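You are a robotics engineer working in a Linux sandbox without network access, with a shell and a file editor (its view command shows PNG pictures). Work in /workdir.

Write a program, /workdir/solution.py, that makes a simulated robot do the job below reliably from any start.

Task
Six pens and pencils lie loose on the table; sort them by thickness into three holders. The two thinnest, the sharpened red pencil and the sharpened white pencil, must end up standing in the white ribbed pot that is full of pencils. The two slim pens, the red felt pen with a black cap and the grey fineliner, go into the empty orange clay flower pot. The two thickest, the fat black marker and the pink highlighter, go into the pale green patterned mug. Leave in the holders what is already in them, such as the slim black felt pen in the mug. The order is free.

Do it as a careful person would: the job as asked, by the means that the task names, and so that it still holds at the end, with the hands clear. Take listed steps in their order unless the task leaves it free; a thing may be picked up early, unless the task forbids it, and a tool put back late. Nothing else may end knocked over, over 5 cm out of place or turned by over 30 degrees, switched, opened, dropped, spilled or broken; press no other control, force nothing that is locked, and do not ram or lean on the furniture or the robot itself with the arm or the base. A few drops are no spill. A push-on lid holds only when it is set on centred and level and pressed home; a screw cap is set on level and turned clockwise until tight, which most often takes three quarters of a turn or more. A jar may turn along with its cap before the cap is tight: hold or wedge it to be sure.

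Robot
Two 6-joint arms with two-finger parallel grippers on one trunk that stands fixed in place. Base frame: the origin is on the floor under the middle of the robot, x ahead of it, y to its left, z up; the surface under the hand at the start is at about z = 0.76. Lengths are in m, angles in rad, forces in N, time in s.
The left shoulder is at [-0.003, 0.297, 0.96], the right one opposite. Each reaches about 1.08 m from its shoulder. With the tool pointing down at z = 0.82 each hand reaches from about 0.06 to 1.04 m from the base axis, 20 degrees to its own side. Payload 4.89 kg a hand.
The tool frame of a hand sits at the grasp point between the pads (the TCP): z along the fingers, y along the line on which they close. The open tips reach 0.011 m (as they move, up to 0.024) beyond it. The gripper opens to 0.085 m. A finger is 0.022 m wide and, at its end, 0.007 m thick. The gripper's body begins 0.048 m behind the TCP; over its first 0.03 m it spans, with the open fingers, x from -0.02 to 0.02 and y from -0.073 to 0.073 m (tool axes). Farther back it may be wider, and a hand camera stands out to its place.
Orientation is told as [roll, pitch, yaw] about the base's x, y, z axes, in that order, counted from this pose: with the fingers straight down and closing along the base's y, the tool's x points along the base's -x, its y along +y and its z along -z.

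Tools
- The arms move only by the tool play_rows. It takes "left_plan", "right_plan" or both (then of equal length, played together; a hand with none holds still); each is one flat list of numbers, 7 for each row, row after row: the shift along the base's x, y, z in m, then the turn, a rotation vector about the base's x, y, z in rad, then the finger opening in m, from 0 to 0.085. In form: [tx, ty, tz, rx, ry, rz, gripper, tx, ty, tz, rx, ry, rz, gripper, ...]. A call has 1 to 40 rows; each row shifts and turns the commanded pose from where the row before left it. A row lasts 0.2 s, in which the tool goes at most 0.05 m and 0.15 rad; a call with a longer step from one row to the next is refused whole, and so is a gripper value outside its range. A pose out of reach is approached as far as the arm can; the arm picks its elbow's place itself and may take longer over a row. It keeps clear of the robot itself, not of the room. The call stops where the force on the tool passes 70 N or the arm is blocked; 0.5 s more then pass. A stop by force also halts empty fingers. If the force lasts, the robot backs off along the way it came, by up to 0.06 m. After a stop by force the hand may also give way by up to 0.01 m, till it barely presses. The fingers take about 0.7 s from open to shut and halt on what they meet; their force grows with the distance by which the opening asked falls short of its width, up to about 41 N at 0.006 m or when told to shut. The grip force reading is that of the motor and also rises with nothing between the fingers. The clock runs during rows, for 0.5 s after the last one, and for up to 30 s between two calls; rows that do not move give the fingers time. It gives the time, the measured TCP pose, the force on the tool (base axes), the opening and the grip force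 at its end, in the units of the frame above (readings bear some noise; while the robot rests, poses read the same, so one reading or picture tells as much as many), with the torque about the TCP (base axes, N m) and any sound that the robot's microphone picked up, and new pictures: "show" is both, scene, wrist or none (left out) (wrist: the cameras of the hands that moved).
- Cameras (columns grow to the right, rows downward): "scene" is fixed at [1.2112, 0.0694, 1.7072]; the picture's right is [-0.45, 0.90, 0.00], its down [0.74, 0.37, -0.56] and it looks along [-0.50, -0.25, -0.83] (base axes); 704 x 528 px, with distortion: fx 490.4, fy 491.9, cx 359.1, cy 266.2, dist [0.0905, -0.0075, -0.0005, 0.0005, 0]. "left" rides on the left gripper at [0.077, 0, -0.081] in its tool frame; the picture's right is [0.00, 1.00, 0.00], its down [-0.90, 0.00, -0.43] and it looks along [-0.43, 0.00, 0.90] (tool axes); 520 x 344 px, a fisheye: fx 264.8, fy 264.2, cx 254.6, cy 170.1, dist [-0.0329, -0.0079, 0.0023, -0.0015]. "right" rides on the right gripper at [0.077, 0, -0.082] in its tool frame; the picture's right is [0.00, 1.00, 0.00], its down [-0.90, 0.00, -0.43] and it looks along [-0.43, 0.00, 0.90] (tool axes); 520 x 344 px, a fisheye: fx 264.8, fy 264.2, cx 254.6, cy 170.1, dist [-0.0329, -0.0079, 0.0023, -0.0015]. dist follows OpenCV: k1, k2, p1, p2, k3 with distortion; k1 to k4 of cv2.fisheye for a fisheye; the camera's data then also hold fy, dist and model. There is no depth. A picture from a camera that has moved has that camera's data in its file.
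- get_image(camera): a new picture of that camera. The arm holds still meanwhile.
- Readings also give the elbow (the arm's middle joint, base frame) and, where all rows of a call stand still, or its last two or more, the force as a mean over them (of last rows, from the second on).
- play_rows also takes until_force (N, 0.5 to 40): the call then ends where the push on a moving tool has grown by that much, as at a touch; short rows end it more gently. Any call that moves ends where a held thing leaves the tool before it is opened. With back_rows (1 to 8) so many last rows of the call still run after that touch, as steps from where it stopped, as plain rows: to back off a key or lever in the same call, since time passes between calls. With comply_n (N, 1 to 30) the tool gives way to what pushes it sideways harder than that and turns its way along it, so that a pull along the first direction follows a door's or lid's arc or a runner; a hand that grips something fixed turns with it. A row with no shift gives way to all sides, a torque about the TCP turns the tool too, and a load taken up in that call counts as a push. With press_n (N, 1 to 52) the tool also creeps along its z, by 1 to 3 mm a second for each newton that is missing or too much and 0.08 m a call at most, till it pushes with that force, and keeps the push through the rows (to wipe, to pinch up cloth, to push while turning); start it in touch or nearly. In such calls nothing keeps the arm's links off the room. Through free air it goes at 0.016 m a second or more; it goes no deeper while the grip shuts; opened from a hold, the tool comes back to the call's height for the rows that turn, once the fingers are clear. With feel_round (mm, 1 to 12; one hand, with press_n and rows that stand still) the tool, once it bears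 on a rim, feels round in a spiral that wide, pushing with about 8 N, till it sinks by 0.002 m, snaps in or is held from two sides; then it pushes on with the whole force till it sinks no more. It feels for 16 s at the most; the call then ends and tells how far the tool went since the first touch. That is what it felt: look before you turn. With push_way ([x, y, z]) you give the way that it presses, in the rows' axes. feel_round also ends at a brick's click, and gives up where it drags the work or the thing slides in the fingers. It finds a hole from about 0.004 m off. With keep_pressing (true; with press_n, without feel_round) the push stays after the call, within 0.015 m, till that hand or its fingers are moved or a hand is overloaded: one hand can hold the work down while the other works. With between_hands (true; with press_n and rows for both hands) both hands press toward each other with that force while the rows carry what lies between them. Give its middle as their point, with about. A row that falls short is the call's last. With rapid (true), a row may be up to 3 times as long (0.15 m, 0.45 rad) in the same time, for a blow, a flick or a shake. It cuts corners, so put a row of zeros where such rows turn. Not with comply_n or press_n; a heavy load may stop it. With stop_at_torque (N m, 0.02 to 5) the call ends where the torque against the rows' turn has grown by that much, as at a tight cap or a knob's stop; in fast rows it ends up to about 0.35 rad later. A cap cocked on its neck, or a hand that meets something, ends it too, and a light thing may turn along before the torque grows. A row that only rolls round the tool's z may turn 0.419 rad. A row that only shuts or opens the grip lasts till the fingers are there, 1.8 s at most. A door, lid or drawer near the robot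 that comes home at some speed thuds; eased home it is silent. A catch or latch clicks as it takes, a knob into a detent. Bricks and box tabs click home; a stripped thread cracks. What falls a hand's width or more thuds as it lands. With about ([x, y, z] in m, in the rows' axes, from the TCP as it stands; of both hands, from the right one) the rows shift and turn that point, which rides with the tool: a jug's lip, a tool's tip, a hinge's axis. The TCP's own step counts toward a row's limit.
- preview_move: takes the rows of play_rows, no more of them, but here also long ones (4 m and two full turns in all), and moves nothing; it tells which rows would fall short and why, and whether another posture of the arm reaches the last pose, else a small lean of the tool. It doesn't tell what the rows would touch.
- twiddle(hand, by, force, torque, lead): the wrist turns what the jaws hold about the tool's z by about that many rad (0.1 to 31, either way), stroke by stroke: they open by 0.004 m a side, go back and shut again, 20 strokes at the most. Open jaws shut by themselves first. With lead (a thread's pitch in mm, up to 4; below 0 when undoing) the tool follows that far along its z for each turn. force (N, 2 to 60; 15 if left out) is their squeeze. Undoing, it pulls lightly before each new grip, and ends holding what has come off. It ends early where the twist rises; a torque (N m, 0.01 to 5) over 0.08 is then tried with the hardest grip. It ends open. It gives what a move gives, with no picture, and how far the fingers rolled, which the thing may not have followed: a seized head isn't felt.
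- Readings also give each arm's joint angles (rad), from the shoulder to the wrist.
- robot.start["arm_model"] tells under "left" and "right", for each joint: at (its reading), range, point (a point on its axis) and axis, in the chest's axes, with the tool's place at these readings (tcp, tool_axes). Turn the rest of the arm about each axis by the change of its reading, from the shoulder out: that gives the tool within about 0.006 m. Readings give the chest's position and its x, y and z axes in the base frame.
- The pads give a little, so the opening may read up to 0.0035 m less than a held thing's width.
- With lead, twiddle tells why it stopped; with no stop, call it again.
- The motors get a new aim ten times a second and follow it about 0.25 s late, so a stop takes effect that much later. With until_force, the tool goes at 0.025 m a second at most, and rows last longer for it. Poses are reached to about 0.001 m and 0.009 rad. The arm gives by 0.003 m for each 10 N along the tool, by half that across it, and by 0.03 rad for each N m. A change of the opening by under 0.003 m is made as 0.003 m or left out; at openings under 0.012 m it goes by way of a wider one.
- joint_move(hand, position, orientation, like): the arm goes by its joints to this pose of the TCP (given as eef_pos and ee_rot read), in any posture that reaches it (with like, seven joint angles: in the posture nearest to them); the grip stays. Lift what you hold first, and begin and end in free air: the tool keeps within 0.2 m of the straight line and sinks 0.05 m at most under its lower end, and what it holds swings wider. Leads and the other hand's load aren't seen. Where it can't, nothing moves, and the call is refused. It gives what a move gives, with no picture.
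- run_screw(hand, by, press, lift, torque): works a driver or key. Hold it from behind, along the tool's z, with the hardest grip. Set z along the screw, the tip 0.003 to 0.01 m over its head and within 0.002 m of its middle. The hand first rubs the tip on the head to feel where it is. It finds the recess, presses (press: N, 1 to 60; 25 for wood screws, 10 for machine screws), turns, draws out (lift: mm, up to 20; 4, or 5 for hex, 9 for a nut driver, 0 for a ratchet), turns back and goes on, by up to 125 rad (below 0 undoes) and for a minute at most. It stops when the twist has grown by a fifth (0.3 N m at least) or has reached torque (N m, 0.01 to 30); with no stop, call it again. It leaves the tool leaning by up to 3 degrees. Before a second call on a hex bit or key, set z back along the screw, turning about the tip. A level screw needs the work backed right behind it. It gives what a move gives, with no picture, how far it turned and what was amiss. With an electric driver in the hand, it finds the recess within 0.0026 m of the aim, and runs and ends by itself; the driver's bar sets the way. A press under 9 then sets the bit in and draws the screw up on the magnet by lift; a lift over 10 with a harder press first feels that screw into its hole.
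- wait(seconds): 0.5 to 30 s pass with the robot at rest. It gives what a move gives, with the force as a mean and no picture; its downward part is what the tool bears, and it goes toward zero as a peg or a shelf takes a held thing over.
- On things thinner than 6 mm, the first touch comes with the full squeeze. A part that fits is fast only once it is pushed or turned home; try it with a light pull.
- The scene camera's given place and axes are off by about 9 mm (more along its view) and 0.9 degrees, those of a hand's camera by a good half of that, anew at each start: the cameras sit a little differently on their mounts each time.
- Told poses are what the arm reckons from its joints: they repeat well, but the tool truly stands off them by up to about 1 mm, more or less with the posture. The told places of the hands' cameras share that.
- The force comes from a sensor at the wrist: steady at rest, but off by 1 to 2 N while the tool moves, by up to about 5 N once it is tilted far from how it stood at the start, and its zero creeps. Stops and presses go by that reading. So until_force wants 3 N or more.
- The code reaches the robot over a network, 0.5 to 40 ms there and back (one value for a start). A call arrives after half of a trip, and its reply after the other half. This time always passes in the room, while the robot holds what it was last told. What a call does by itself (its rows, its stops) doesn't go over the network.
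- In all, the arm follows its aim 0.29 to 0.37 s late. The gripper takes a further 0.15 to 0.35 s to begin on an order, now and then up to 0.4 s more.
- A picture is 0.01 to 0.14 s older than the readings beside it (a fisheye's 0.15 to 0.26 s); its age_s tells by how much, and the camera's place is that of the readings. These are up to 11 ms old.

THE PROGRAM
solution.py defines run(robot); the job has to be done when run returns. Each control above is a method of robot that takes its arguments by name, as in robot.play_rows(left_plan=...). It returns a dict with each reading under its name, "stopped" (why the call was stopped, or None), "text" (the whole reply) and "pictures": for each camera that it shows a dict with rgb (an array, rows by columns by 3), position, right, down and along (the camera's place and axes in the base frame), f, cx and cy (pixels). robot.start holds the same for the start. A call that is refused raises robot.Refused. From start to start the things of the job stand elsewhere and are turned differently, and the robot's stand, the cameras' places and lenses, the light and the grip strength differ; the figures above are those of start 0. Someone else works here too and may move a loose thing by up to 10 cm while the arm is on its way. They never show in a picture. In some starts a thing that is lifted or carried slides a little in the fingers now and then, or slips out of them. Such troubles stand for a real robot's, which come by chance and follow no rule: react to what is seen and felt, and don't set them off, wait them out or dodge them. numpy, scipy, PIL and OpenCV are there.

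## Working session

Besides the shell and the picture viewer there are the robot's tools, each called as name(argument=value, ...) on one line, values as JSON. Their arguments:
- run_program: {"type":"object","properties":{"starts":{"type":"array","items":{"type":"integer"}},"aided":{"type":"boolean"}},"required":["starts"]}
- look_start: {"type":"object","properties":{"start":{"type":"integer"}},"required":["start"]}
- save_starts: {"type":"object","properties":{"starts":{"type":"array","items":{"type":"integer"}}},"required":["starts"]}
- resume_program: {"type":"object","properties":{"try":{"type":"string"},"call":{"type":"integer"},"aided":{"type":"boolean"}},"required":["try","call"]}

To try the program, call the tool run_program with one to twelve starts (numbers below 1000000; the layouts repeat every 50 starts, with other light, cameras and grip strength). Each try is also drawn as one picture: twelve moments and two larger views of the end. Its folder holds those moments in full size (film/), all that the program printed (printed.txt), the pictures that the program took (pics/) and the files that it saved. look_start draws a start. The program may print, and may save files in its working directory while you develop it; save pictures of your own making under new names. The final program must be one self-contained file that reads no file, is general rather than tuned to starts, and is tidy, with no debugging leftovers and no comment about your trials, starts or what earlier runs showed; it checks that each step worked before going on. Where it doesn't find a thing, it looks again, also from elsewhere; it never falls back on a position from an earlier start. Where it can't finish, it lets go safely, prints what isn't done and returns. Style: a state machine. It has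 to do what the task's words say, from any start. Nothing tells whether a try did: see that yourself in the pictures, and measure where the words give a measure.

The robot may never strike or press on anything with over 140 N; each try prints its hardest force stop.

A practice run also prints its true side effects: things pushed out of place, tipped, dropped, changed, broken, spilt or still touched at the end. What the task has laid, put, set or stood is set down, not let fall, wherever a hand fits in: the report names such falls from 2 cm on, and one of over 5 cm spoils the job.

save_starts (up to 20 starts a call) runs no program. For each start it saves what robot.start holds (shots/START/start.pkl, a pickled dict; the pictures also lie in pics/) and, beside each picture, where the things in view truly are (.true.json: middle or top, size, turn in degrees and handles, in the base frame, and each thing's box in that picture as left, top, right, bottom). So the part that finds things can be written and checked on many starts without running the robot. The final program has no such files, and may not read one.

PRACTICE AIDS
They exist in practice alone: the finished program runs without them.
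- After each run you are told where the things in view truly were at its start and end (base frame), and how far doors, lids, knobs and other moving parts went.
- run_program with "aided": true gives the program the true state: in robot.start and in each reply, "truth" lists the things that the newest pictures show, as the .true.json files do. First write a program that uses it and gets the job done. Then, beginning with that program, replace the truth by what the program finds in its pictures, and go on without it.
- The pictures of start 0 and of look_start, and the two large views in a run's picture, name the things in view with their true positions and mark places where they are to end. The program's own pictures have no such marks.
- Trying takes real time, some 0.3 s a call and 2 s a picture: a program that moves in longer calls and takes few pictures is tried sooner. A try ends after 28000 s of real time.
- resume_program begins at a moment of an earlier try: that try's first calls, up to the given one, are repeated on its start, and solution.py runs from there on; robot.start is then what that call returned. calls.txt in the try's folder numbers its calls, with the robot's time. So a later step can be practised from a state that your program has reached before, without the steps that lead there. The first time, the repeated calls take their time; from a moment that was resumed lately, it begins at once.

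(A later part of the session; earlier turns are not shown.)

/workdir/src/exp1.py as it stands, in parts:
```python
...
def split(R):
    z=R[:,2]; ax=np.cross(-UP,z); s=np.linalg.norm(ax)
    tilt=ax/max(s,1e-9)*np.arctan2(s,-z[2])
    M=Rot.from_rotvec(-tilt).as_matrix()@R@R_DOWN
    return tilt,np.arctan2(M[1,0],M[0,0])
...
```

run_program(starts=[40,41,42,43,44])

```text
start 40: the program ran to its end; ended at 392 s after 230 calls; force stops 0; side effects: none; picture: runs/024_start40/film.png
truly, at the start (base frame, m): pencil with a red lead middle [0.7, 0.345, 0.764], turned 68.0 degrees; pencil pot top [0.849, 0.238, 0.767], turned -90.0 degrees; round wooden stand middle [0.885, -0.003, 0.787], turned -90.0 degrees; pencil with a white lead middle [0.3, 0.156, 0.763], turned -86.0 degrees; marker middle [0.414, -0.25, 0.767], turned -90.0 degrees; mug with a seedling pattern middle [0.761, -0.229, 0.809], turned -64.0 degrees; highlighter middle [0.394, -0.38, 0.768], turned -90.0 degrees; felt pen middle [0.405, 0.0, 0.765], turned -90.0 degrees; new clay pot middle [0.773, -0.495, 0.81], turned 148.0 degrees; fineliner middle [0.335, -0.12, 0.764], turned -90.0 degrees; felt pen cap middle [0.748, -0.177, 0.861], turned 172.0 degrees; mount board card middle [0.515, -0.36, 0.761], turned -87.0 degrees; felt pen middle [0.741, -0.192, 0.817], turned 172.0 degrees; front left viola flower middle [0.829, 0.001, 0.978], turned -90.0 degrees; ink pad lid middle [0.505, -0.483, 0.762], turned to 180.0 degrees (shut 0.0, open 180.0); lowest front viola flower middle [0.818, -0.019, 0.958], turned -90.0 degrees
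truly, at the end (base frame, m): pencil with a red lead middle [0.854, 0.286, 0.847], turned 88.0 degrees; pencil pot top [0.849, 0.238, 0.767], turned -90.0 degrees; round wooden stand middle [0.885, -0.003, 0.787], turned -90.0 degrees; pencil with a white lead middle [0.864, 0.279, 0.832], turned 73.0 degrees; marker middle [0.77, -0.222, 0.844], turned -149.0 degrees; mug with a seedling pattern middle [0.761, -0.229, 0.809], turned -64.0 degrees; new clay pot middle [0.773, -0.495, 0.81], turned 148.0 degrees; fineliner middle [0.756, -0.51, 0.826], turned 134.0 degrees; rubber mallet middle [0.32, -0.591, 0.779], turned -90.0 degrees; claw hammer middle [0.351, 0.725, 0.773], turned -90.0 degrees; rubber stamp middle [0.5, -0.65, 0.799], turned -90.0 degrees; ink pad middle [0.505, -0.557, 0.766], turned 0.0 degrees; ink pad lid middle [0.505, -0.483, 0.762], turned to 180.0 degrees (shut 0.0, open 180.0); twig plant label middle [0.612, 0.547, 0.766], turned -158.0 degrees; twig plant label middle [0.626, 0.623, 0.765], turned 169.0 degrees; twig plant label middle [0.615, 0.707, 0.765], turned -178.0 degrees
truly, parts that move: ink pad lid turns from 0 (shut) to 180 (open) degrees: 180 at the start, 180 to 180 on the way, 180 at the end; front right nail slides from 0 (shut) to 20 (open) mm: 0 at the start, 0 to 0 on the way, 0 at the end; front left nail slides from 0 (shut) to 20 (open) mm: 0 at the start, 0 to 0 on the way, 0 at the end
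Trouble in pinch: the fingers did not find the table beside the pen

start 41: the program ran to its end; ended at 409 s after 223 calls; force stops 0; side effects: none; picture: runs/024_start41/film.png
truly, at the start (base frame, m): pencil with a red lead middle [0.376, 0.181, 0.764], turned -8.0 degrees; pencil pot top [0.849, 0.288, 0.767], turned -90.0 degrees; round wooden stand middle [0.885, 0.047, 0.787], turned -90.0 degrees; pencil with a white lead middle [0.464, 0.333, 0.763], turned -111.0 degrees; marker middle [0.414, -0.2, 0.767], turned -90.0 degrees; mug with a seedling pattern middle [0.931, -0.186, 0.809], turned -141.0 degrees; highlighter middle [0.394, -0.33, 0.768], turned -90.0 degrees; felt pen middle [0.405, 0.05, 0.765], turned -90.0 degrees; new clay pot middle [0.647, -0.234, 0.81], turned 79.0 degrees; fineliner middle [0.335, -0.07, 0.764], turned -90.0 degrees; mount board card middle [0.515, -0.31, 0.761], turned -87.0 degrees; right-hand viola flower middle [0.849, -0.008, 0.99], turned -90.0 degrees; front left viola flower middle [0.829, 0.051, 0.978], turned -90.0 degrees; lowest front viola flower middle [0.818, 0.031, 0.958], turned -90.0 degrees; high middle viola flower middle [0.862, 0.03, 1.011], turned -90.0 degrees; scribbled paper sheet middle [0.569, -0.034, 0.76], its own corners [[0.489, 0.066, 0.76], [0.501, -0.143, 0.76], [0.649, -0.135, 0.76], [0.637, 0.075, 0.76]], 100% lying open
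truly, at the end (base frame, m): pencil with a red lead middle [0.853, 0.33, 0.854], turned 88.0 degrees; pencil pot top [0.849, 0.288, 0.767], turned -90.0 degrees; round wooden stand middle [0.885, 0.047, 0.787], turned -90.0 degrees; pencil with a white lead middle [0.865, 0.329, 0.832], turned 78.0 degrees; marker middle [0.948, -0.199, 0.837], turned 17.0 degrees; mug with a seedling pattern middle [0.932, -0.186, 0.809], turned -141.0 degrees; highlighter middle [0.962, -0.189, 0.825], turned -101.0 degrees; felt pen middle [0.616, -0.24, 0.831], turned 119.0 degrees; new clay pot middle [0.647, -0.234, 0.81], turned 79.0 degrees; fineliner middle [0.662, -0.261, 0.83], turned -151.0 degrees; rubber mallet middle [0.32, -0.541, 0.779], turned -90.0 degrees; claw hammer middle [0.351, 0.775, 0.773], turned -90.0 degrees; rubber stamp middle [0.5, -0.6, 0.799], turned -90.0 degrees; ink pad middle [0.505, -0.507, 0.766], turned 0.0 degrees; ink pad lid middle [0.505, -0.433, 0.762], turned to 180.0 degrees (shut 0.0, open 180.0); twig plant label middle [0.613, 0.597, 0.766], turned -158.0 degrees
truly, parts that move: ink pad lid turns from 0 (shut) to 180 (open) degrees: 180 at the start, 180 to 180 on the way, 180 at the end; front left nail slides from 0 (shut) to 20 (open) mm: 0 at the start, 0 to 0 on the way, 0 at the end; back left nail slides from 0 (shut) to 20 (open) mm: 0 at the start, 0 to 0 on the way, 0 at the end

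start 42: the program ran to its end; ended at 403 s after 222 calls; force stops 0; side effects: none; picture: runs/024_start42/film.png
truly, at the start (base frame, m): pencil with a red lead middle [0.475, 0.239, 0.764], turned -84.0 degrees; pencil pot top [0.899, 0.238, 0.767], turned -90.0 degrees; round wooden stand middle [0.935, -0.003, 0.787], turned -90.0 degrees; pencil with a white lead middle [0.737, 0.052, 0.763], turned -100.0 degrees; marker middle [0.464, -0.25, 0.767], turned -90.0 degrees; mug with a seedling pattern middle [0.945, -0.225, 0.809], turned 8.0 degrees; highlighter middle [0.444, -0.38, 0.768], turned -90.0 degrees; felt pen middle [0.455, 0.0, 0.765], turned -90.0 degrees; new clay pot middle [0.735, -0.425, 0.81], turned -1.0 degrees; fineliner middle [0.385, -0.12, 0.764], turned -90.0 degrees; mount board card middle [0.565, -0.36, 0.761], turned -87.0 degrees; ink pad lid middle [0.555, -0.483, 0.762], turned to 180.0 degrees (shut 0.0, open 180.0); ink pad middle [0.555, -0.557, 0.766], turned 0.0 degrees; rubber stamp middle [0.55, -0.65, 0.799], turned -90.0 degrees; highlighter cap middle [0.409, -0.38, 0.768], turned -90.0 degrees; felt pen cap middle [0.892, -0.221, 0.861], turned -117.0 degrees
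truly, at the end (base frame, m): pencil with a red lead middle [0.915, 0.285, 0.852], turned 90.0 degrees; pencil pot top [0.899, 0.238, 0.767], turned -90.0 degrees; round wooden stand middle [0.935, -0.003, 0.787], turned -90.0 degrees; pencil with a white lead middle [0.907, 0.279, 0.83], turned -95.0 degrees; marker middle [0.94, -0.244, 0.844], turned -15.0 degrees; mug with a seedling pattern middle [0.945, -0.225, 0.809], turned 8.0 degrees; highlighter middle [0.948, -0.223, 0.824], turned -76.0 degrees; felt pen middle [0.707, -0.437, 0.83], turned 106.0 degrees; new clay pot middle [0.735, -0.425, 0.81], turned -1.0 degrees; fineliner middle [0.73, -0.394, 0.83], turned 14.0 degrees; rubber mallet middle [0.37, -0.591, 0.779], turned -90.0 degrees; claw hammer middle [0.401, 0.725, 0.773], turned -90.0 degrees; rubber stamp middle [0.55, -0.65, 0.799], turned -90.0 degrees; ink pad middle [0.555, -0.557, 0.766], turned 0.0 degrees; ink pad lid middle [0.555, -0.483, 0.762], turned to 180.0 degrees (shut 0.0, open 180.0)
truly, parts that move: ink pad lid turns from 0 (shut) to 180 (open) degrees: 180 at the start, 180 to 180 on the way, 180 at the end; front left nail slides from 0 (shut) to 20 (open) mm: 0 at the start, 0 to 0 on the way, 0 at the end

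start 43: the program ran to its end; ended at 407 s after 222 calls; force stops 0; side effects: none; picture: runs/024_start43/film.png
truly, at the start (base frame, m): pencil with a red lead middle [0.688, 0.267, 0.764], turned -73.0 degrees; round wooden stand middle [0.885, -0.003, 0.787], turned -90.0 degrees; pencil with a white lead middle [0.52, 0.2, 0.763], turned -53.0 degrees; marker middle [0.414, -0.25, 0.767], turned -90.0 degrees; mug with a seedling pattern middle [0.922, -0.24, 0.809], turned -152.0 degrees; highlighter middle [0.394, -0.38, 0.768], turned -90.0 degrees; felt pen middle [0.405, 0.0, 0.765], turned -90.0 degrees; new clay pot middle [0.858, -0.423, 0.81], turned 117.0 degrees; fineliner middle [0.335, -0.12, 0.764], turned -90.0 degrees; pencil with a black lead middle [0.812, 0.218, 0.834], turned 9.0 degrees; pencil with a sky blue lead middle [0.82, 0.274, 0.843], turned 131.0 degrees; pencil with a dark grey lead middle [0.814, 0.227, 0.825], turned 13.0 degrees; pencil with a violet lead middle [0.827, 0.278, 0.842], turned 112.0 degrees; hb graphite pencil middle [0.825, 0.2, 0.839], turned -130.0 degrees; nine-b graphite pencil middle [0.817, 0.237, 0.825], turned -166.0 degrees; pencil with a light blue lead middle [0.822, 0.257, 0.827], turned 167.0 degrees
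truly, at the end (base frame, m): pencil with a red lead middle [0.854, 0.285, 0.845], turned -96.0 degrees; pencil pot top [0.849, 0.238, 0.767], turned -90.0 degrees; round wooden stand middle [0.885, -0.003, 0.787], turned -90.0 degrees; pencil with a white lead middle [0.862, 0.279, 0.831], turned 83.0 degrees; marker middle [0.916, -0.253, 0.844], turned -60.0 degrees; mug with a seedling pattern middle [0.922, -0.239, 0.809], turned -152.0 degrees; highlighter middle [0.955, -0.24, 0.823], turned -121.0 degrees; felt pen middle [0.839, -0.442, 0.829], turned 134.0 degrees; new clay pot middle [0.858, -0.423, 0.81], turned 117.0 degrees; fineliner middle [0.879, -0.399, 0.83], turned -46.0 degrees; rubber mallet middle [0.32, -0.591, 0.779], turned -90.0 degrees; claw hammer middle [0.351, 0.725, 0.773], turned -90.0 degrees; rubber stamp middle [0.5, -0.65, 0.799], turned -90.0 degrees; ink pad middle [0.505, -0.557, 0.766], turned 0.0 degrees; ink pad lid middle [0.505, -0.483, 0.762], turned to 180.0 degrees (shut 0.0, open 180.0); twig plant label middle [0.612, 0.547, 0.766], turned -158.0 degrees
truly, parts that move: ink pad lid turns from 0 (shut) to 180 (open) degrees: 180 at the start, 180 to 180 on the way, 180 at the end; front left nail slides from 0 (shut) to 20 (open) mm: 0 at the start, 0 to 0 on the way, 0 at the end; back left nail slides from 0 (shut) to 20 (open) mm: 0 at the start, 0 to 0 on the way, 0 at the end; front right nail slides from 0 (shut) to 20 (open) mm: 0 at the start, 0 to 0 on the way, 0 at the end

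start 44: the program ran to its end; ended at 407 s after 221 calls; force stops 0; side effects: none; picture: runs/024_start44/film.png
truly, at the start (base frame, m): pencil with a red lead middle [0.605, 0.326, 0.764], turned 126.0 degrees; pencil pot top [0.849, 0.288, 0.767], turned -90.0 degrees; round wooden stand middle [0.885, 0.047, 0.787], turned -90.0 degrees; pencil with a white lead middle [0.355, 0.268, 0.763], turned 96.0 degrees; marker middle [0.414, -0.2, 0.767], turned -90.0 degrees; mug with a seedling pattern middle [0.935, -0.191, 0.809], turned -68.0 degrees; highlighter middle [0.394, -0.33, 0.768], turned -90.0 degrees; felt pen middle [0.405, 0.05, 0.765], turned -90.0 degrees; new clay pot middle [0.746, -0.369, 0.81], turned -133.0 degrees; fineliner middle [0.335, -0.07, 0.764], turned -90.0 degrees; front left viola flower middle [0.829, 0.051, 0.978], turned -90.0 degrees; lowest front viola flower middle [0.818, 0.031, 0.958], turned -90.0 degrees; pencil with a black lead middle [0.812, 0.268, 0.834], turned 9.0 degrees; pencil with a dark grey lead middle [0.814, 0.277, 0.825], turned 13.0 degrees; felt pen cap middle [0.357, 0.05, 0.765], turned -90.0 degrees; hb graphite pencil middle [0.825, 0.25, 0.839], turned -130.0 degrees
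truly, at the end (base frame, m): pencil with a red lead middle [0.854, 0.336, 0.847], turned 85.0 degrees; pencil pot top [0.849, 0.288, 0.767], turned -90.0 degrees; round wooden stand middle [0.885, 0.047, 0.787], turned -90.0 degrees; pencil with a white lead middle [0.862, 0.329, 0.83], turned 72.0 degrees; marker middle [0.917, -0.188, 0.844], turned -76.0 degrees; mug with a seedling pattern middle [0.935, -0.191, 0.809], turned -68.0 degrees; highlighter middle [0.935, -0.155, 0.824], turned 0.0 degrees; felt pen middle [0.749, -0.392, 0.827], turned -165.0 degrees; new clay pot middle [0.746, -0.369, 0.81], turned -133.0 degrees; fineliner middle [0.712, -0.371, 0.831], turned 121.0 degrees; rubber mallet middle [0.32, -0.541, 0.779], turned -90.0 degrees; claw hammer middle [0.351, 0.775, 0.773], turned -90.0 degrees; rubber stamp middle [0.5, -0.6, 0.799], turned -90.0 degrees; ink pad middle [0.505, -0.507, 0.766], turned 0.0 degrees; ink pad lid middle [0.505, -0.433, 0.762], turned to 180.0 degrees (shut 0.0, open 180.0); twig plant label middle [0.613, 0.597, 0.766], turned -158.0 degrees
truly, parts that move: ink pad lid turns from 0 (shut) to 180 (open) degrees: 180 at the start, 180 to 180 on the way, 180 at the end; front left nail slides from 0 (shut) to 20 (open) mm: 0 at the start, 0 to 0 on the way, 0 at the end; back left nail slides from 0 (shut) to 20 (open) mm: 0 at the start, 0 to 0 on the way, 0 at the end
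```

View /workdir/runs/024_start40/film.png

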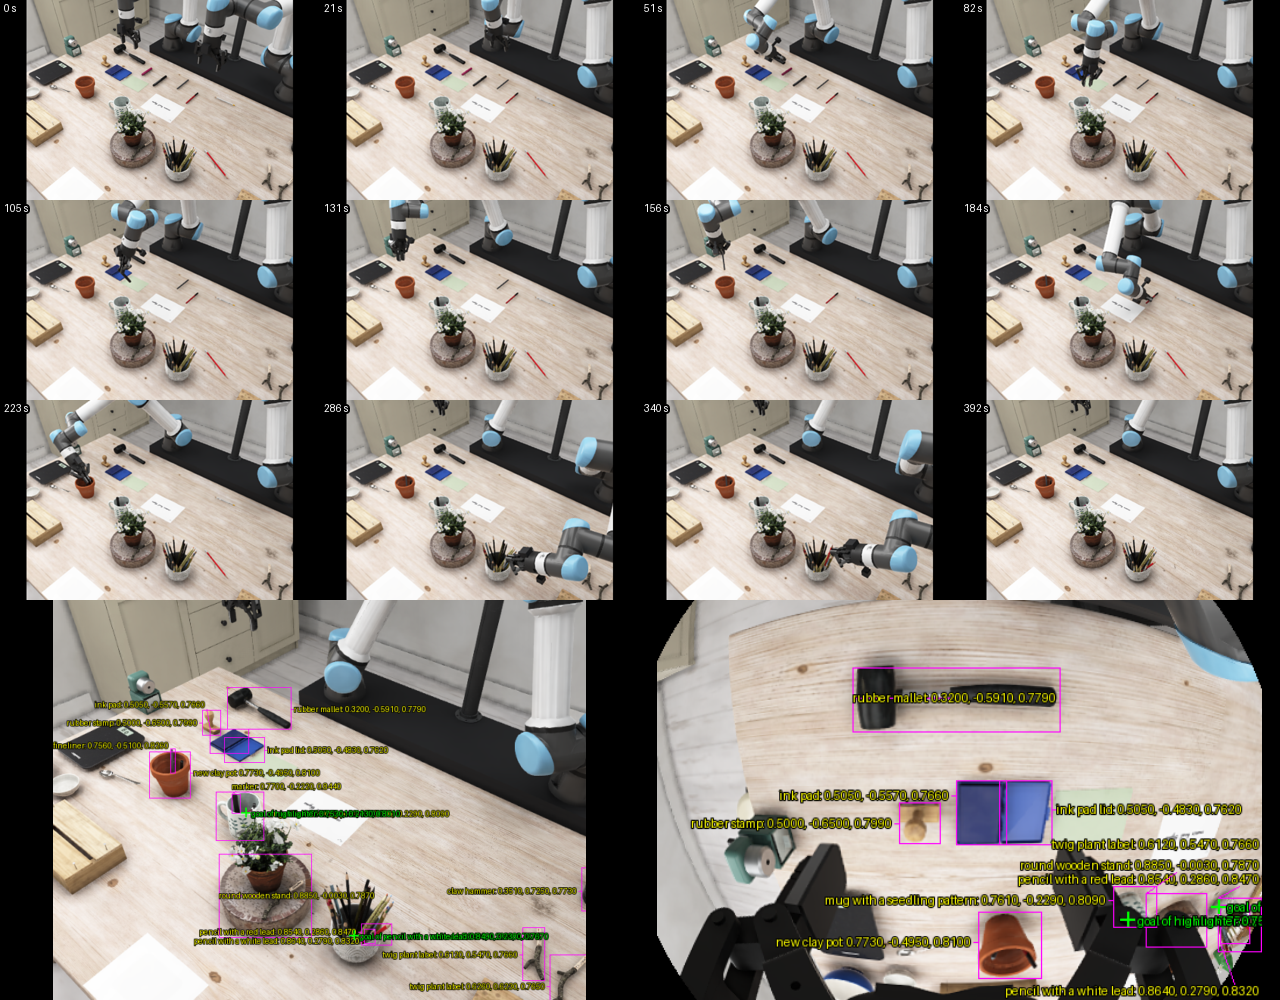

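```bash
cd /workdir; for s in 40 41 42 43 44; do echo == $s; cat runs/024_start$s/printed.txt; done; ls runs/024_start40 runs/024_start40/film; ls runs/024_start40/pics | grep png | tail -20; wc -l runs/024_start40/calls.txt
```

```text
== 40
Trouble in pinch: the fingers did not find the table beside the pen
== 41
== 42
== 43
== 44
runs/024_start40:
calls.txt
film
film.png
pics
printed.txt
solution.py

runs/024_start40/film:
00_0s.png
01_21s.png
02_51s.png
03_82s.png
04_105s.png
05_131s.png
06_156s.png
07_184s.png
08_223s.png
09_286s.png
10_340s.png
11_392s.png
208_left.png
210_left.png
212_left.png
214_left.png
220_left.png
223_left.png
225_left.png
234_left.png
236_left.png
238_left.png
241_left.png
243_left.png
246_left.png
248_left.png
250_left.png
252_left.png
257_right.png
259_right.png
261_right.png
263_right.png
230 runs/024_start40/calls.txt
```

```bash
cd /workdir; python3 - <<'E'
import cv2,glob,numpy as np
fs=sorted(glob.glob('runs/024_start40/pics/*_right.png'))[-6:]
print(fs)
ims=[cv2.resize(cv2.imread(f),None,fx=1.3,fy=1.3,interpolation=cv2.INTER_CUBIC) for f in fs]
cv2.imwrite('/tmp/s40.png',np.vstack([np.hstack(ims[i:i+2]) for i in (0,2,4)]))
E
grep -n "did not find the table" -B45 -A12 solution.py; sed -n 1,400p runs/024_start40/calls.txt | cut -c1-150 | sed -n 60,125p
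```

```text
['runs/024_start40/pics/162_right.png', 'runs/024_start40/pics/164_right.png', 'runs/024_start40/pics/257_right.png', 'runs/024_start40/pics/259_right.png', 'runs/024_start40/pics/261_right.png', 'runs/024_start40/pics/263_right.png']
1426-        left = [pen for pen in self.unsorted() if self.tries[pen] < MAX_TRIES]
1427-        known = [pen for pen in left if pen in self.lying and pen.holder in self.stands]
1428-        if not left:
1429-            return self.finish if self.table_checked else self.survey
1430-        if not known:
1431-            self.tries.update(left)
1432-            return self.survey
1433-        self.pen = known[0]
1434-        self.tries[self.pen] += 1
1435-        self.use_nearer_hand()
1436-        if self.pen.holder not in self.contents and self.examine(self.pen.holder) is None:
1437-            return self.survey
1438-        return self.plan
1439-
1440-    def plan(self):
1441-        """Picks a hand, a grip and a berth that go together."""
1442-        for hand in (self.hand, OTHER[self.hand]):
1443-            way = self.best_way(hand)
1444-            if way is not None:
1445-                self.pick, self.berth = way
1446-                self.use(hand)
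1447-                return self.approach
1448-        del self.contents[self.pen.holder]
1449-        raise Blocked(f"neither hand can take the {self.pen.name} to the {self.pen.holder.name}")
1450-
1451-    def approach(self):
1452-        """Comes down to the pen in two stages, looking for it anew at each."""
1453-        self.body.opening[self.hand] = self.pick.opening
1454-        self.go(self.pick.pose(self.lying[self.pen]).shifted(LOOK_HEIGHT * UP))
1455-        for height in (0.025, 0.02):
1456-            before = self.lying[self.pen]
1457-            if not self.find_near([self.look()], before.xy):
1458-                self.misses[self.pen].append(before.xy)
1459-                raise Blocked(f"the {self.pen.name} is not where it was")
1460-            if not self.lying[self.pen].close_to(before):
1461-                self.rise(max(self.pick.pose(before).p[2] + LOOK_HEIGHT - self.body.pose(self.hand).p[2], 0.0))
1462-                return self.plan
1463-            self.grasp = self.pick.pose(self.lying[self.pen])
1464-            self.body.move(self.hand, [self.grasp.shifted(height * UP)], 0.03)
1465-        return self.pinch
1466-
1467-    def pinch(self):
1468-        """Feels for the table, shuts the fingers just above it and lifts the pen."""
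1469-        touched, short = self.body.feel(self.hand, self.grasp, -UP, 0.004)
1470-        if not touched or short > 0.004:
1471:            raise Blocked("the fingers did not find the table beside the pen")
1472-        self.rise(TIP_GAP + 0.0007)
1473-        self.body.set_fingers(self.hand, 0.0)
1474-        self.note_grip(self.pick.grip)
1475-        if not self.holds_pen():
1476-            self.note_grip(None)
1477-            raise Blocked(f"the fingers missed the {self.pen.name}")
1478-        del self.lying[self.pen]
1479-        self.placed.discard(self.pen)
1480-        self.table_checked = False
1481-        self.likeness = Likeness(self.look(), self.grip)
1482-        self.rise(0.06, 0.02)
1483-        if not self.holds_pen():
60 105.4 s get_image
61 108.5 s play_rows
62 108.5 s get_image
63 109.7 s play_rows
64 117.0 s play_rows
65 118.0 s play_rows
66 120.0 s play_rows
67 121.6 s play_rows
68 123.9 s play_rows
69 123.9 s get_image
70 126.2 s play_rows
71 126.2 s get_image
72 127.9 s play_rows
73 127.9 s get_image
74 130.9 s play_rows
75 130.9 s get_image
76 133.2 s play_rows
77 133.2 s get_image
78 135.1 s play_rows
79 135.1 s get_image
80 139.7 s play_rows
81 139.8 s get_image
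82 141.2 s play_rows
83 141.3 s get_image
84 142.4 s play_rows
85 145.0 s play_rows
86 146.0 s play_rows
87 147.4 s play_rows
88 147.5 s get_image
89 149.1 s play_rows
90 153.0 s play_rows
91 153.0 s get_image
92 156.2 s play_rows
93 156.2 s get_image
94 157.3 s play_rows
95 162.1 s play_rows
96 165.5 s play_rows
97 166.7 s play_rows
98 168.7 s play_rows
99 170.3 s play_rows
100 172.6 s play_rows
101 172.6 s get_image
102 174.5 s play_rows
103 174.5 s get_image
104 176.2 s play_rows
105 176.2 s get_image
106 181.7 s play_rows
107 181.8 s get_image
108 183.2 s play_rows
109 183.2 s get_image
110 184.3 s play_rows
111 186.9 s play_rows
112 188.3 s play_rows
113 189.9 s play_rows
114 189.9 s get_image
115 196.6 s play_rows
116 196.6 s get_image
117 198.1 s play_rows
118 198.1 s get_image
119 199.1 s play_rows
120 201.8 s play_rows
121 202.8 s play_rows
122 204.2 s play_rows
123 204.2 s get_image
124 205.7 s play_rows
125 211.1 s play_rows
```

View /tmp/s40.png

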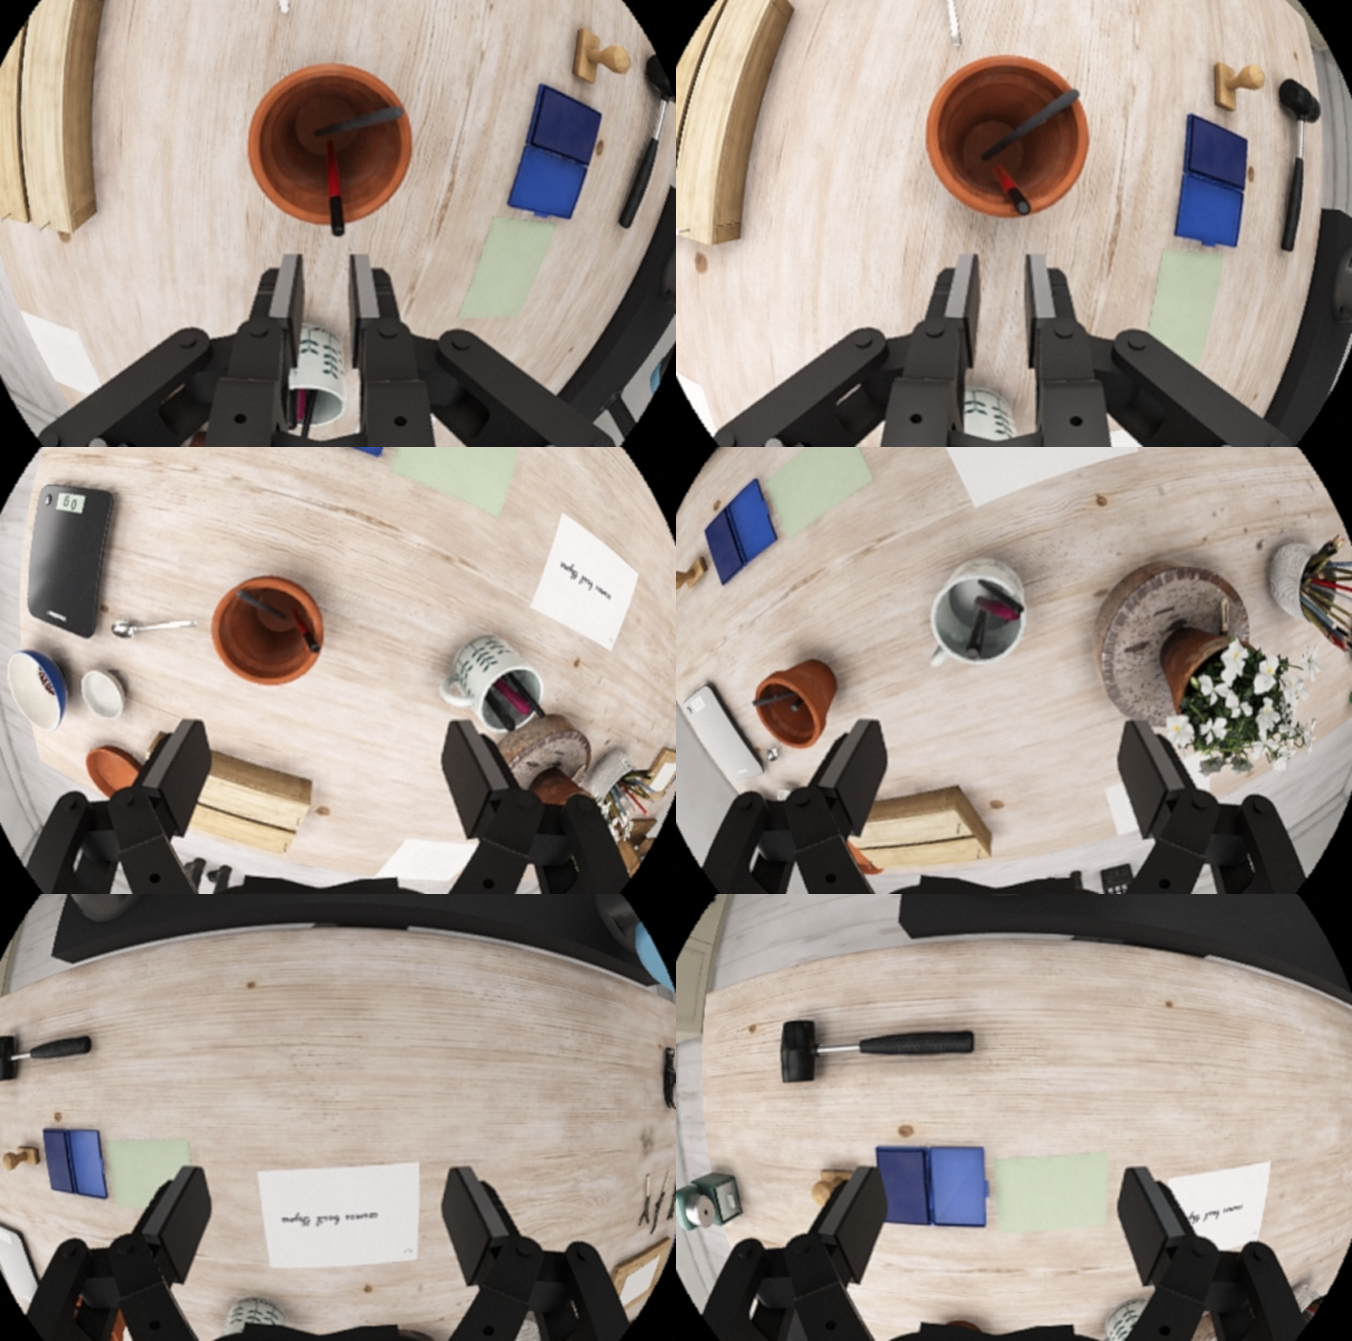

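run_program(starts=[45,46,47,48,49])

```text
start 45: the program ran to its end; ended at 416 s after 228 calls; force stops 0; side effects: none; picture: runs/025_start45/film.png
truly, at the start (base frame, m): pencil with a red lead middle [0.421, 0.267, 0.764], turned -58.0 degrees; pencil pot top [0.849, 0.388, 0.767], turned -90.0 degrees; round wooden stand middle [0.885, 0.147, 0.787], turned -90.0 degrees; pencil with a white lead middle [0.682, 0.403, 0.763], turned 102.0 degrees; marker middle [0.414, -0.1, 0.767], turned -90.0 degrees; mug with a seedling pattern middle [0.74, -0.072, 0.809], turned -108.0 degrees; highlighter middle [0.394, -0.23, 0.768], turned -90.0 degrees; felt pen middle [0.405, 0.15, 0.765], turned -90.0 degrees; new clay pot middle [0.785, -0.317, 0.81], turned -75.0 degrees; fineliner middle [0.335, 0.03, 0.764], turned -90.0 degrees; front left viola flower middle [0.829, 0.152, 0.978], turned -90.0 degrees; lowest front viola flower middle [0.818, 0.131, 0.958], turned -90.0 degrees; high middle viola flower middle [0.862, 0.13, 1.011], turned -90.0 degrees; right-hand viola flower middle [0.849, 0.092, 0.99], turned -90.0 degrees; low left viola flower middle [0.903, 0.215, 0.951], turned -90.0 degrees; pencil with a black lead middle [0.812, 0.368, 0.834], turned 9.0 degrees
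truly, at the end (base frame, m): pencil with a red lead middle [0.882, 0.418, 0.839], turned 12.0 degrees; pencil pot top [0.849, 0.388, 0.767], turned -90.0 degrees; round wooden stand middle [0.885, 0.147, 0.787], turned -90.0 degrees; pencil with a white lead middle [0.863, 0.429, 0.831], turned 66.0 degrees; marker middle [0.752, -0.082, 0.843], turned -180.0 degrees; mug with a seedling pattern middle [0.74, -0.072, 0.809], turned -108.0 degrees; highlighter middle [0.735, -0.044, 0.81], turned -35.0 degrees; felt pen middle [0.759, -0.335, 0.831], turned 121.0 degrees; new clay pot middle [0.785, -0.317, 0.81], turned -75.0 degrees; fineliner middle [0.757, -0.301, 0.83], turned 61.0 degrees; rubber mallet middle [0.32, -0.441, 0.779], turned -90.0 degrees; rubber stamp middle [0.5, -0.5, 0.799], turned -90.0 degrees; claw hammer middle [0.351, 0.875, 0.773], turned -90.0 degrees; shavings tray middle [0.55, -0.77, 0.79], turned -90.0 degrees; ink pad middle [0.505, -0.407, 0.766], turned 0.0 degrees; sharpener crank middle [0.55, -0.849, 0.818], turned to 0.0 degrees (shut 0.0, open 360.0)
truly, parts that move: ink pad lid turns from 0 (shut) to 180 (open) degrees: 180 at the start, 180 to 180 on the way, 180 at the end; front right nail slides from 0 (shut) to 20 (open) mm: 0 at the start, 0 to 0 on the way, 0 at the end; front left nail slides from 0 (shut) to 20 (open) mm: 0 at the start, 0 to 0 on the way, 0 at the end; sharpener crank turns from 0 (shut) to 360 (open) degrees: 0 at the start, 0 to 0 on the way, 0 at the end
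Trouble in lower: the black marker did not reach the holder's floor

start 46: the program ran to its end; ended at 411 s after 222 calls; force stops 0; side effects: none; picture: runs/025_start46/film.png
truly, at the start (base frame, m): pencil with a red lead middle [0.68, 0.434, 0.764], turned -169.0 degrees; pencil pot top [0.849, 0.238, 0.767], turned -90.0 degrees; round wooden stand middle [0.885, -0.003, 0.787], turned -90.0 degrees; pencil with a white lead middle [0.451, 0.111, 0.763], turned 166.0 degrees; marker middle [0.414, -0.25, 0.767], turned -90.0 degrees; mug with a seedling pattern middle [0.987, -0.172, 0.809], turned 1.0 degrees; highlighter middle [0.394, -0.38, 0.768], turned -90.0 degrees; felt pen middle [0.405, 0.0, 0.765], turned -90.0 degrees; new clay pot middle [0.756, -0.235, 0.81], turned -81.0 degrees; fineliner middle [0.335, -0.12, 0.764], turned -90.0 degrees; front left viola flower middle [0.829, 0.001, 0.978], turned -90.0 degrees; lowest front viola flower middle [0.818, -0.019, 0.958], turned -90.0 degrees; mount board card middle [0.515, -0.36, 0.761], turned -87.0 degrees; high middle viola flower middle [0.862, -0.02, 1.011], turned -90.0 degrees; right-hand viola flower middle [0.849, -0.058, 0.99], turned -90.0 degrees; pencil with a black lead middle [0.812, 0.218, 0.834], turned 9.0 degrees
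truly, at the end (base frame, m): pencil with a red lead middle [0.87, 0.282, 0.85], turned 75.0 degrees; pencil pot top [0.849, 0.238, 0.767], turned -90.0 degrees; round wooden stand middle [0.885, -0.003, 0.787], turned -90.0 degrees; pencil with a white lead middle [0.861, 0.279, 0.83], turned 70.0 degrees; marker middle [0.958, -0.177, 0.833], turned 23.0 degrees; mug with a seedling pattern middle [0.987, -0.172, 0.809], turned 1.0 degrees; highlighter middle [0.987, -0.156, 0.827], turned -30.0 degrees; felt pen middle [0.771, -0.208, 0.831], turned -29.0 degrees; new clay pot middle [0.756, -0.235, 0.81], turned -81.0 degrees; fineliner middle [0.739, -0.208, 0.83], turned 32.0 degrees; rubber mallet middle [0.32, -0.591, 0.779], turned -90.0 degrees; claw hammer middle [0.351, 0.725, 0.773], turned -90.0 degrees; rubber stamp middle [0.5, -0.65, 0.799], turned -90.0 degrees; ink pad middle [0.505, -0.557, 0.766], turned 0.0 degrees; ink pad lid middle [0.505, -0.483, 0.762], turned to 180.0 degrees (shut 0.0, open 180.0); twig plant label middle [0.612, 0.547, 0.766], turned -158.0 degrees
truly, parts that move: ink pad lid turns from 0 (shut) to 180 (open) degrees: 180 at the start, 180 to 180 on the way, 180 at the end; front left nail slides from 0 (shut) to 20 (open) mm: 0 at the start, 0 to 0 on the way, 0 at the end; back left nail slides from 0 (shut) to 20 (open) mm: 0 at the start, 0 to 0 on the way, 0 at the end

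start 47: the program ran to its end; ended at 408 s after 221 calls; force stops 0; side effects: none; picture: runs/025_start47/film.png
truly, at the start (base frame, m): pencil with a red lead middle [0.646, 0.311, 0.764], turned -31.0 degrees; round wooden stand middle [0.885, 0.047, 0.787], turned -90.0 degrees; pencil with a white lead middle [0.339, 0.125, 0.763], turned -162.0 degrees; marker middle [0.414, -0.2, 0.767], turned -90.0 degrees; mug with a seedling pattern middle [0.985, -0.169, 0.809], turned -110.0 degrees; highlighter middle [0.394, -0.33, 0.768], turned -90.0 degrees; felt pen middle [0.405, 0.05, 0.765], turned -90.0 degrees; new clay pot middle [0.764, -0.403, 0.81], turned -2.0 degrees; fineliner middle [0.335, -0.07, 0.764], turned -90.0 degrees; front left viola flower middle [0.829, 0.051, 0.978], turned -90.0 degrees; mount board card middle [0.515, -0.31, 0.761], turned -87.0 degrees; lowest front viola flower middle [0.818, 0.031, 0.958], turned -90.0 degrees; marker cap middle [0.363, -0.2, 0.768], turned -90.0 degrees; high middle viola flower middle [0.862, 0.03, 1.011], turned -90.0 degrees; highlighter cap middle [0.359, -0.33, 0.768], turned -90.0 degrees; right-hand viola flower middle [0.849, -0.008, 0.99], turned -90.0 degrees
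truly, at the end (base frame, m): pencil with a red lead middle [0.854, 0.335, 0.845], turned -96.0 degrees; pencil pot top [0.849, 0.288, 0.767], turned -90.0 degrees; round wooden stand middle [0.885, 0.047, 0.787], turned -90.0 degrees; pencil with a white lead middle [0.863, 0.329, 0.831], turned 69.0 degrees; marker middle [1.012, -0.173, 0.844], turned -105.0 degrees; mug with a seedling pattern middle [0.985, -0.169, 0.809], turned -110.0 degrees; highlighter middle [0.984, -0.14, 0.81], turned -26.0 degrees; felt pen middle [0.742, -0.38, 0.831], turned 47.0 degrees; new clay pot middle [0.764, -0.403, 0.81], turned -2.0 degrees; fineliner middle [0.733, -0.412, 0.83], turned 105.0 degrees; rubber mallet middle [0.32, -0.541, 0.779], turned -90.0 degrees; claw hammer middle [0.351, 0.775, 0.773], turned -90.0 degrees; rubber stamp middle [0.5, -0.6, 0.799], turned -90.0 degrees; ink pad middle [0.505, -0.507, 0.766], turned 0.0 degrees; ink pad lid middle [0.505, -0.433, 0.762], turned to 180.0 degrees (shut 0.0, open 180.0); twig plant label middle [0.613, 0.597, 0.766], turned -158.0 degrees
truly, parts that move: ink pad lid turns from 0 (shut) to 180 (open) degrees: 180 at the start, 180 to 180 on the way, 180 at the end; front left nail slides from 0 (shut) to 20 (open) mm: 0 at the start, 0 to 0 on the way, 0 at the end; back left nail slides from 0 (shut) to 20 (open) mm: 0 at the start, 0 to 0 on the way, 0 at the end

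start 48: the program ran to its end; ended at 389 s after 222 calls; force stops 0; side effects: none; picture: runs/025_start48/film.png
truly, at the start (base frame, m): pencil with a red lead middle [0.465, 0.411, 0.764], turned 142.0 degrees; pencil pot top [0.899, 0.288, 0.767], turned -90.0 degrees; round wooden stand middle [0.935, 0.047, 0.787], turned -90.0 degrees; pencil with a white lead middle [0.658, 0.266, 0.763], turned 37.0 degrees; marker middle [0.464, -0.2, 0.767], turned -90.0 degrees; mug with a seedling pattern middle [0.956, -0.221, 0.809], turned -71.0 degrees; highlighter middle [0.444, -0.33, 0.768], turned -90.0 degrees; felt pen middle [0.455, 0.05, 0.765], turned -90.0 degrees; new clay pot middle [0.712, -0.457, 0.81], turned 23.0 degrees; fineliner middle [0.385, -0.07, 0.764], turned -90.0 degrees; mount board card middle [0.565, -0.31, 0.761], turned -87.0 degrees; highlighter cap middle [0.409, -0.33, 0.768], turned -90.0 degrees; marker cap middle [0.413, -0.2, 0.768], turned -90.0 degrees; ink pad lid middle [0.555, -0.433, 0.762], turned to 180.0 degrees (shut 0.0, open 180.0); felt pen cap middle [0.407, 0.05, 0.765], turned -90.0 degrees; ink pad middle [0.555, -0.507, 0.766], turned 0.0 degrees
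truly, at the end (base frame, m): pencil with a red lead middle [0.903, 0.336, 0.847], turned -85.0 degrees; pencil pot top [0.899, 0.288, 0.767], turned -90.0 degrees; round wooden stand middle [0.935, 0.047, 0.787], turned -90.0 degrees; pencil with a white lead middle [0.914, 0.329, 0.831], turned -104.0 degrees; marker middle [0.967, -0.2, 0.844], turned -71.0 degrees; mug with a seedling pattern middle [0.956, -0.221, 0.809], turned -71.0 degrees; highlighter middle [0.948, -0.216, 0.808], turned -166.0 degrees; felt pen middle [0.69, -0.434, 0.831], turned 46.0 degrees; new clay pot middle [0.712, -0.457, 0.81], turned 23.0 degrees; fineliner middle [0.684, -0.471, 0.83], turned 119.0 degrees; rubber mallet middle [0.37, -0.541, 0.779], turned -90.0 degrees; claw hammer middle [0.401, 0.775, 0.773], turned -90.0 degrees; rubber stamp middle [0.55, -0.6, 0.799], turned -90.0 degrees; ink pad middle [0.555, -0.507, 0.766], turned 0.0 degrees; ink pad lid middle [0.555, -0.433, 0.762], turned to 180.0 degrees (shut 0.0, open 180.0)
truly, parts that move: ink pad lid turns from 0 (shut) to 180 (open) degrees: 180 at the start, 180 to 180 on the way, 180 at the end; front left nail slides from 0 (shut) to 20 (open) mm: 0 at the start, 0 to 0 on the way, 0 at the end; front right nail slides from 0 (shut) to 20 (open) mm: 0 at the start, 0 to 0 on the way, 0 at the end

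start 49: the program ran to its end; ended at 406 s after 220 calls; force stops 0; side effects: none; picture: runs/025_start49/film.png
truly, at the start (base frame, m): pencil with a red lead middle [0.719, 0.519, 0.764], turned 5.0 degrees; round wooden stand middle [0.885, 0.097, 0.787], turned -90.0 degrees; pencil with a white lead middle [0.622, 0.463, 0.763], turned -21.0 degrees; marker middle [0.414, -0.15, 0.767], turned -90.0 degrees; mug with a seedling pattern middle [0.931, -0.139, 0.809], turned -163.0 degrees; highlighter middle [0.394, -0.28, 0.768], turned -90.0 degrees; felt pen middle [0.405, 0.1, 0.765], turned -90.0 degrees; new clay pot middle [0.762, -0.209, 0.81], turned -157.0 degrees; fineliner middle [0.335, -0.02, 0.764], turned -90.0 degrees; pencil with a sky blue lead middle [0.82, 0.374, 0.843], turned 131.0 degrees; pencil with a violet lead middle [0.827, 0.378, 0.842], turned 112.0 degrees; pencil with a black lead middle [0.812, 0.318, 0.834], turned 9.0 degrees; pencil with a dark grey lead middle [0.814, 0.327, 0.825], turned 13.0 degrees; pencil with a light blue lead middle [0.822, 0.358, 0.827], turned 167.0 degrees; pencil with a green lead middle [0.845, 0.383, 0.838], turned 153.0 degrees; nine-b graphite pencil middle [0.817, 0.337, 0.825], turned -166.0 degrees
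truly, at the end (base frame, m): pencil with a red lead middle [0.849, 0.377, 0.855], turned -89.0 degrees; pencil pot top [0.849, 0.338, 0.767], turned -90.0 degrees; round wooden stand middle [0.885, 0.097, 0.787], turned -90.0 degrees; pencil with a white lead middle [0.861, 0.377, 0.828], turned -93.0 degrees; marker middle [0.937, -0.122, 0.844], turned -14.0 degrees; mug with a seedling pattern middle [0.931, -0.139, 0.809], turned -163.0 degrees; highlighter middle [0.954, -0.123, 0.808], turned -31.0 degrees; felt pen middle [0.768, -0.179, 0.831], turned -15.0 degrees; new clay pot middle [0.762, -0.209, 0.81], turned -157.0 degrees; fineliner middle [0.733, -0.198, 0.83], turned 61.0 degrees; rubber mallet middle [0.32, -0.491, 0.779], turned -90.0 degrees; rubber stamp middle [0.5, -0.55, 0.799], turned -90.0 degrees; claw hammer middle [0.351, 0.825, 0.773], turned -90.0 degrees; ink pad middle [0.505, -0.457, 0.766], turned 0.0 degrees; ink pad lid middle [0.505, -0.383, 0.762], turned to 180.0 degrees (shut 0.0, open 180.0); twig plant label middle [0.612, 0.648, 0.766], turned -158.0 degrees
truly, parts that move: ink pad lid turns from 0 (shut) to 180 (open) degrees: 180 at the start, 180 to 180 on the way, 180 at the end; front left nail slides from 0 (shut) to 20 (open) mm: 0 at the start, 0 to 0 on the way, 0 at the end; back left nail slides from 0 (shut) to 20 (open) mm: 0 at the start, 0 to 0 on the way, 0 at the end
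```

```bash
cd /workdir; for s in 45 46 47 48 49; do echo == $s; cat runs/025_start$s/printed.txt; done; python3 - <<'E'
import cv2,glob,numpy as np
rows=[]
for d in sorted(glob.glob('runs/02[45]_start*')):
    r=sorted(glob.glob(d+'/pics/*_right.png'))[-4:]
    l=sorted(glob.glob(d+'/pics/*_left.png'))[-6:]
    end=sorted(glob.glob(d+'/film/*.png'))[-1]
    print(d,[x.split('/')[-1] for x in r],[x.split('/')[-1] for x in l],cv2.imread(end).shape)
    def crop(f,w=200,h=200,cx=255,cy=120):
        im=cv2.imread(f); return cv2.resize(im[max(cy-h//2,0):cy+h//2,cx-w//2:cx+w//2],(300,300),interpolation=cv2.INTER_CUBIC)
    e=cv2.resize(cv2.imread(end),(400,300),interpolation=cv2.INTER_AREA)
    row=np.hstack([e,crop(r[0],150,150,230,130),crop(r[1],150,150,235,130),crop(l[3],240,240,255,130)])
    cv2.putText(row,d[-2:],(5,25),0,0.9,(0,0,255),2)
    rows.append(row)
cv2.imwrite('/tmp/endA.png',np.vstack(rows[:5]));cv2.imwrite('/tmp/endB.png',np.vstack(rows[5:]))
E
```

```text
== 45
Trouble in lower: the black marker did not reach the holder's floor
== 46
== 47
== 48
== 49
runs/024_start40 ['257_right.png', '259_right.png', '261_right.png', '263_right.png'] ['241_left.png', '243_left.png', '246_left.png', '248_left.png', '250_left.png', '252_left.png'] (400, 640, 3)
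runs/024_start41 ['251_right.png', '253_right.png', '255_right.png', '257_right.png'] ['234_left.png', '237_left.png', '240_left.png', '242_left.png', '244_left.png', '246_left.png'] (400, 640, 3)
runs/024_start42 ['249_right.png', '251_right.png', '253_right.png', '255_right.png'] ['233_left.png', '235_left.png', '238_left.png', '240_left.png', '242_left.png', '245_left.png'] (400, 640, 3)
runs/024_start43 ['249_right.png', '251_right.png', '253_right.png', '256_right.png'] ['233_left.png', '235_left.png', '238_left.png', '241_left.png', '243_left.png', '245_left.png'] (400, 640, 3)
runs/024_start44 ['248_right.png', '250_right.png', '252_right.png', '254_right.png'] ['232_left.png', '234_left.png', '237_left.png', '239_left.png', '241_left.png', '244_left.png'] (400, 640, 3)
runs/025_start45 ['257_right.png', '259_right.png', '261_right.png', '263_right.png'] ['241_left.png', '243_left.png', '246_left.png', '248_left.png', '250_left.png', '253_left.png'] (400, 640, 3)
runs/025_start46 ['248_right.png', '250_right.png', '253_right.png', '255_right.png'] ['232_left.png', '234_left.png', '238_left.png', '240_left.png', '242_left.png', '244_left.png'] (400, 640, 3)
runs/025_start47 ['245_right.png', '247_right.png', '249_right.png', '252_right.png'] ['229_left.png', '231_left.png', '235_left.png', '237_left.png', '239_left.png', '241_left.png'] (400, 640, 3)
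runs/025_start48 ['248_right.png', '250_right.png', '252_right.png', '254_right.png'] ['232_left.png', '234_left.png', '237_left.png', '240_left.png', '242_left.png', '244_left.png'] (400, 640, 3)
runs/025_start49 ['246_right.png', '248_right.png', '250_right.png', '252_right.png'] ['230_left.png', '232_left.png', '235_left.png', '237_left.png', '239_left.png', '241_left.png'] (400, 640, 3)
```

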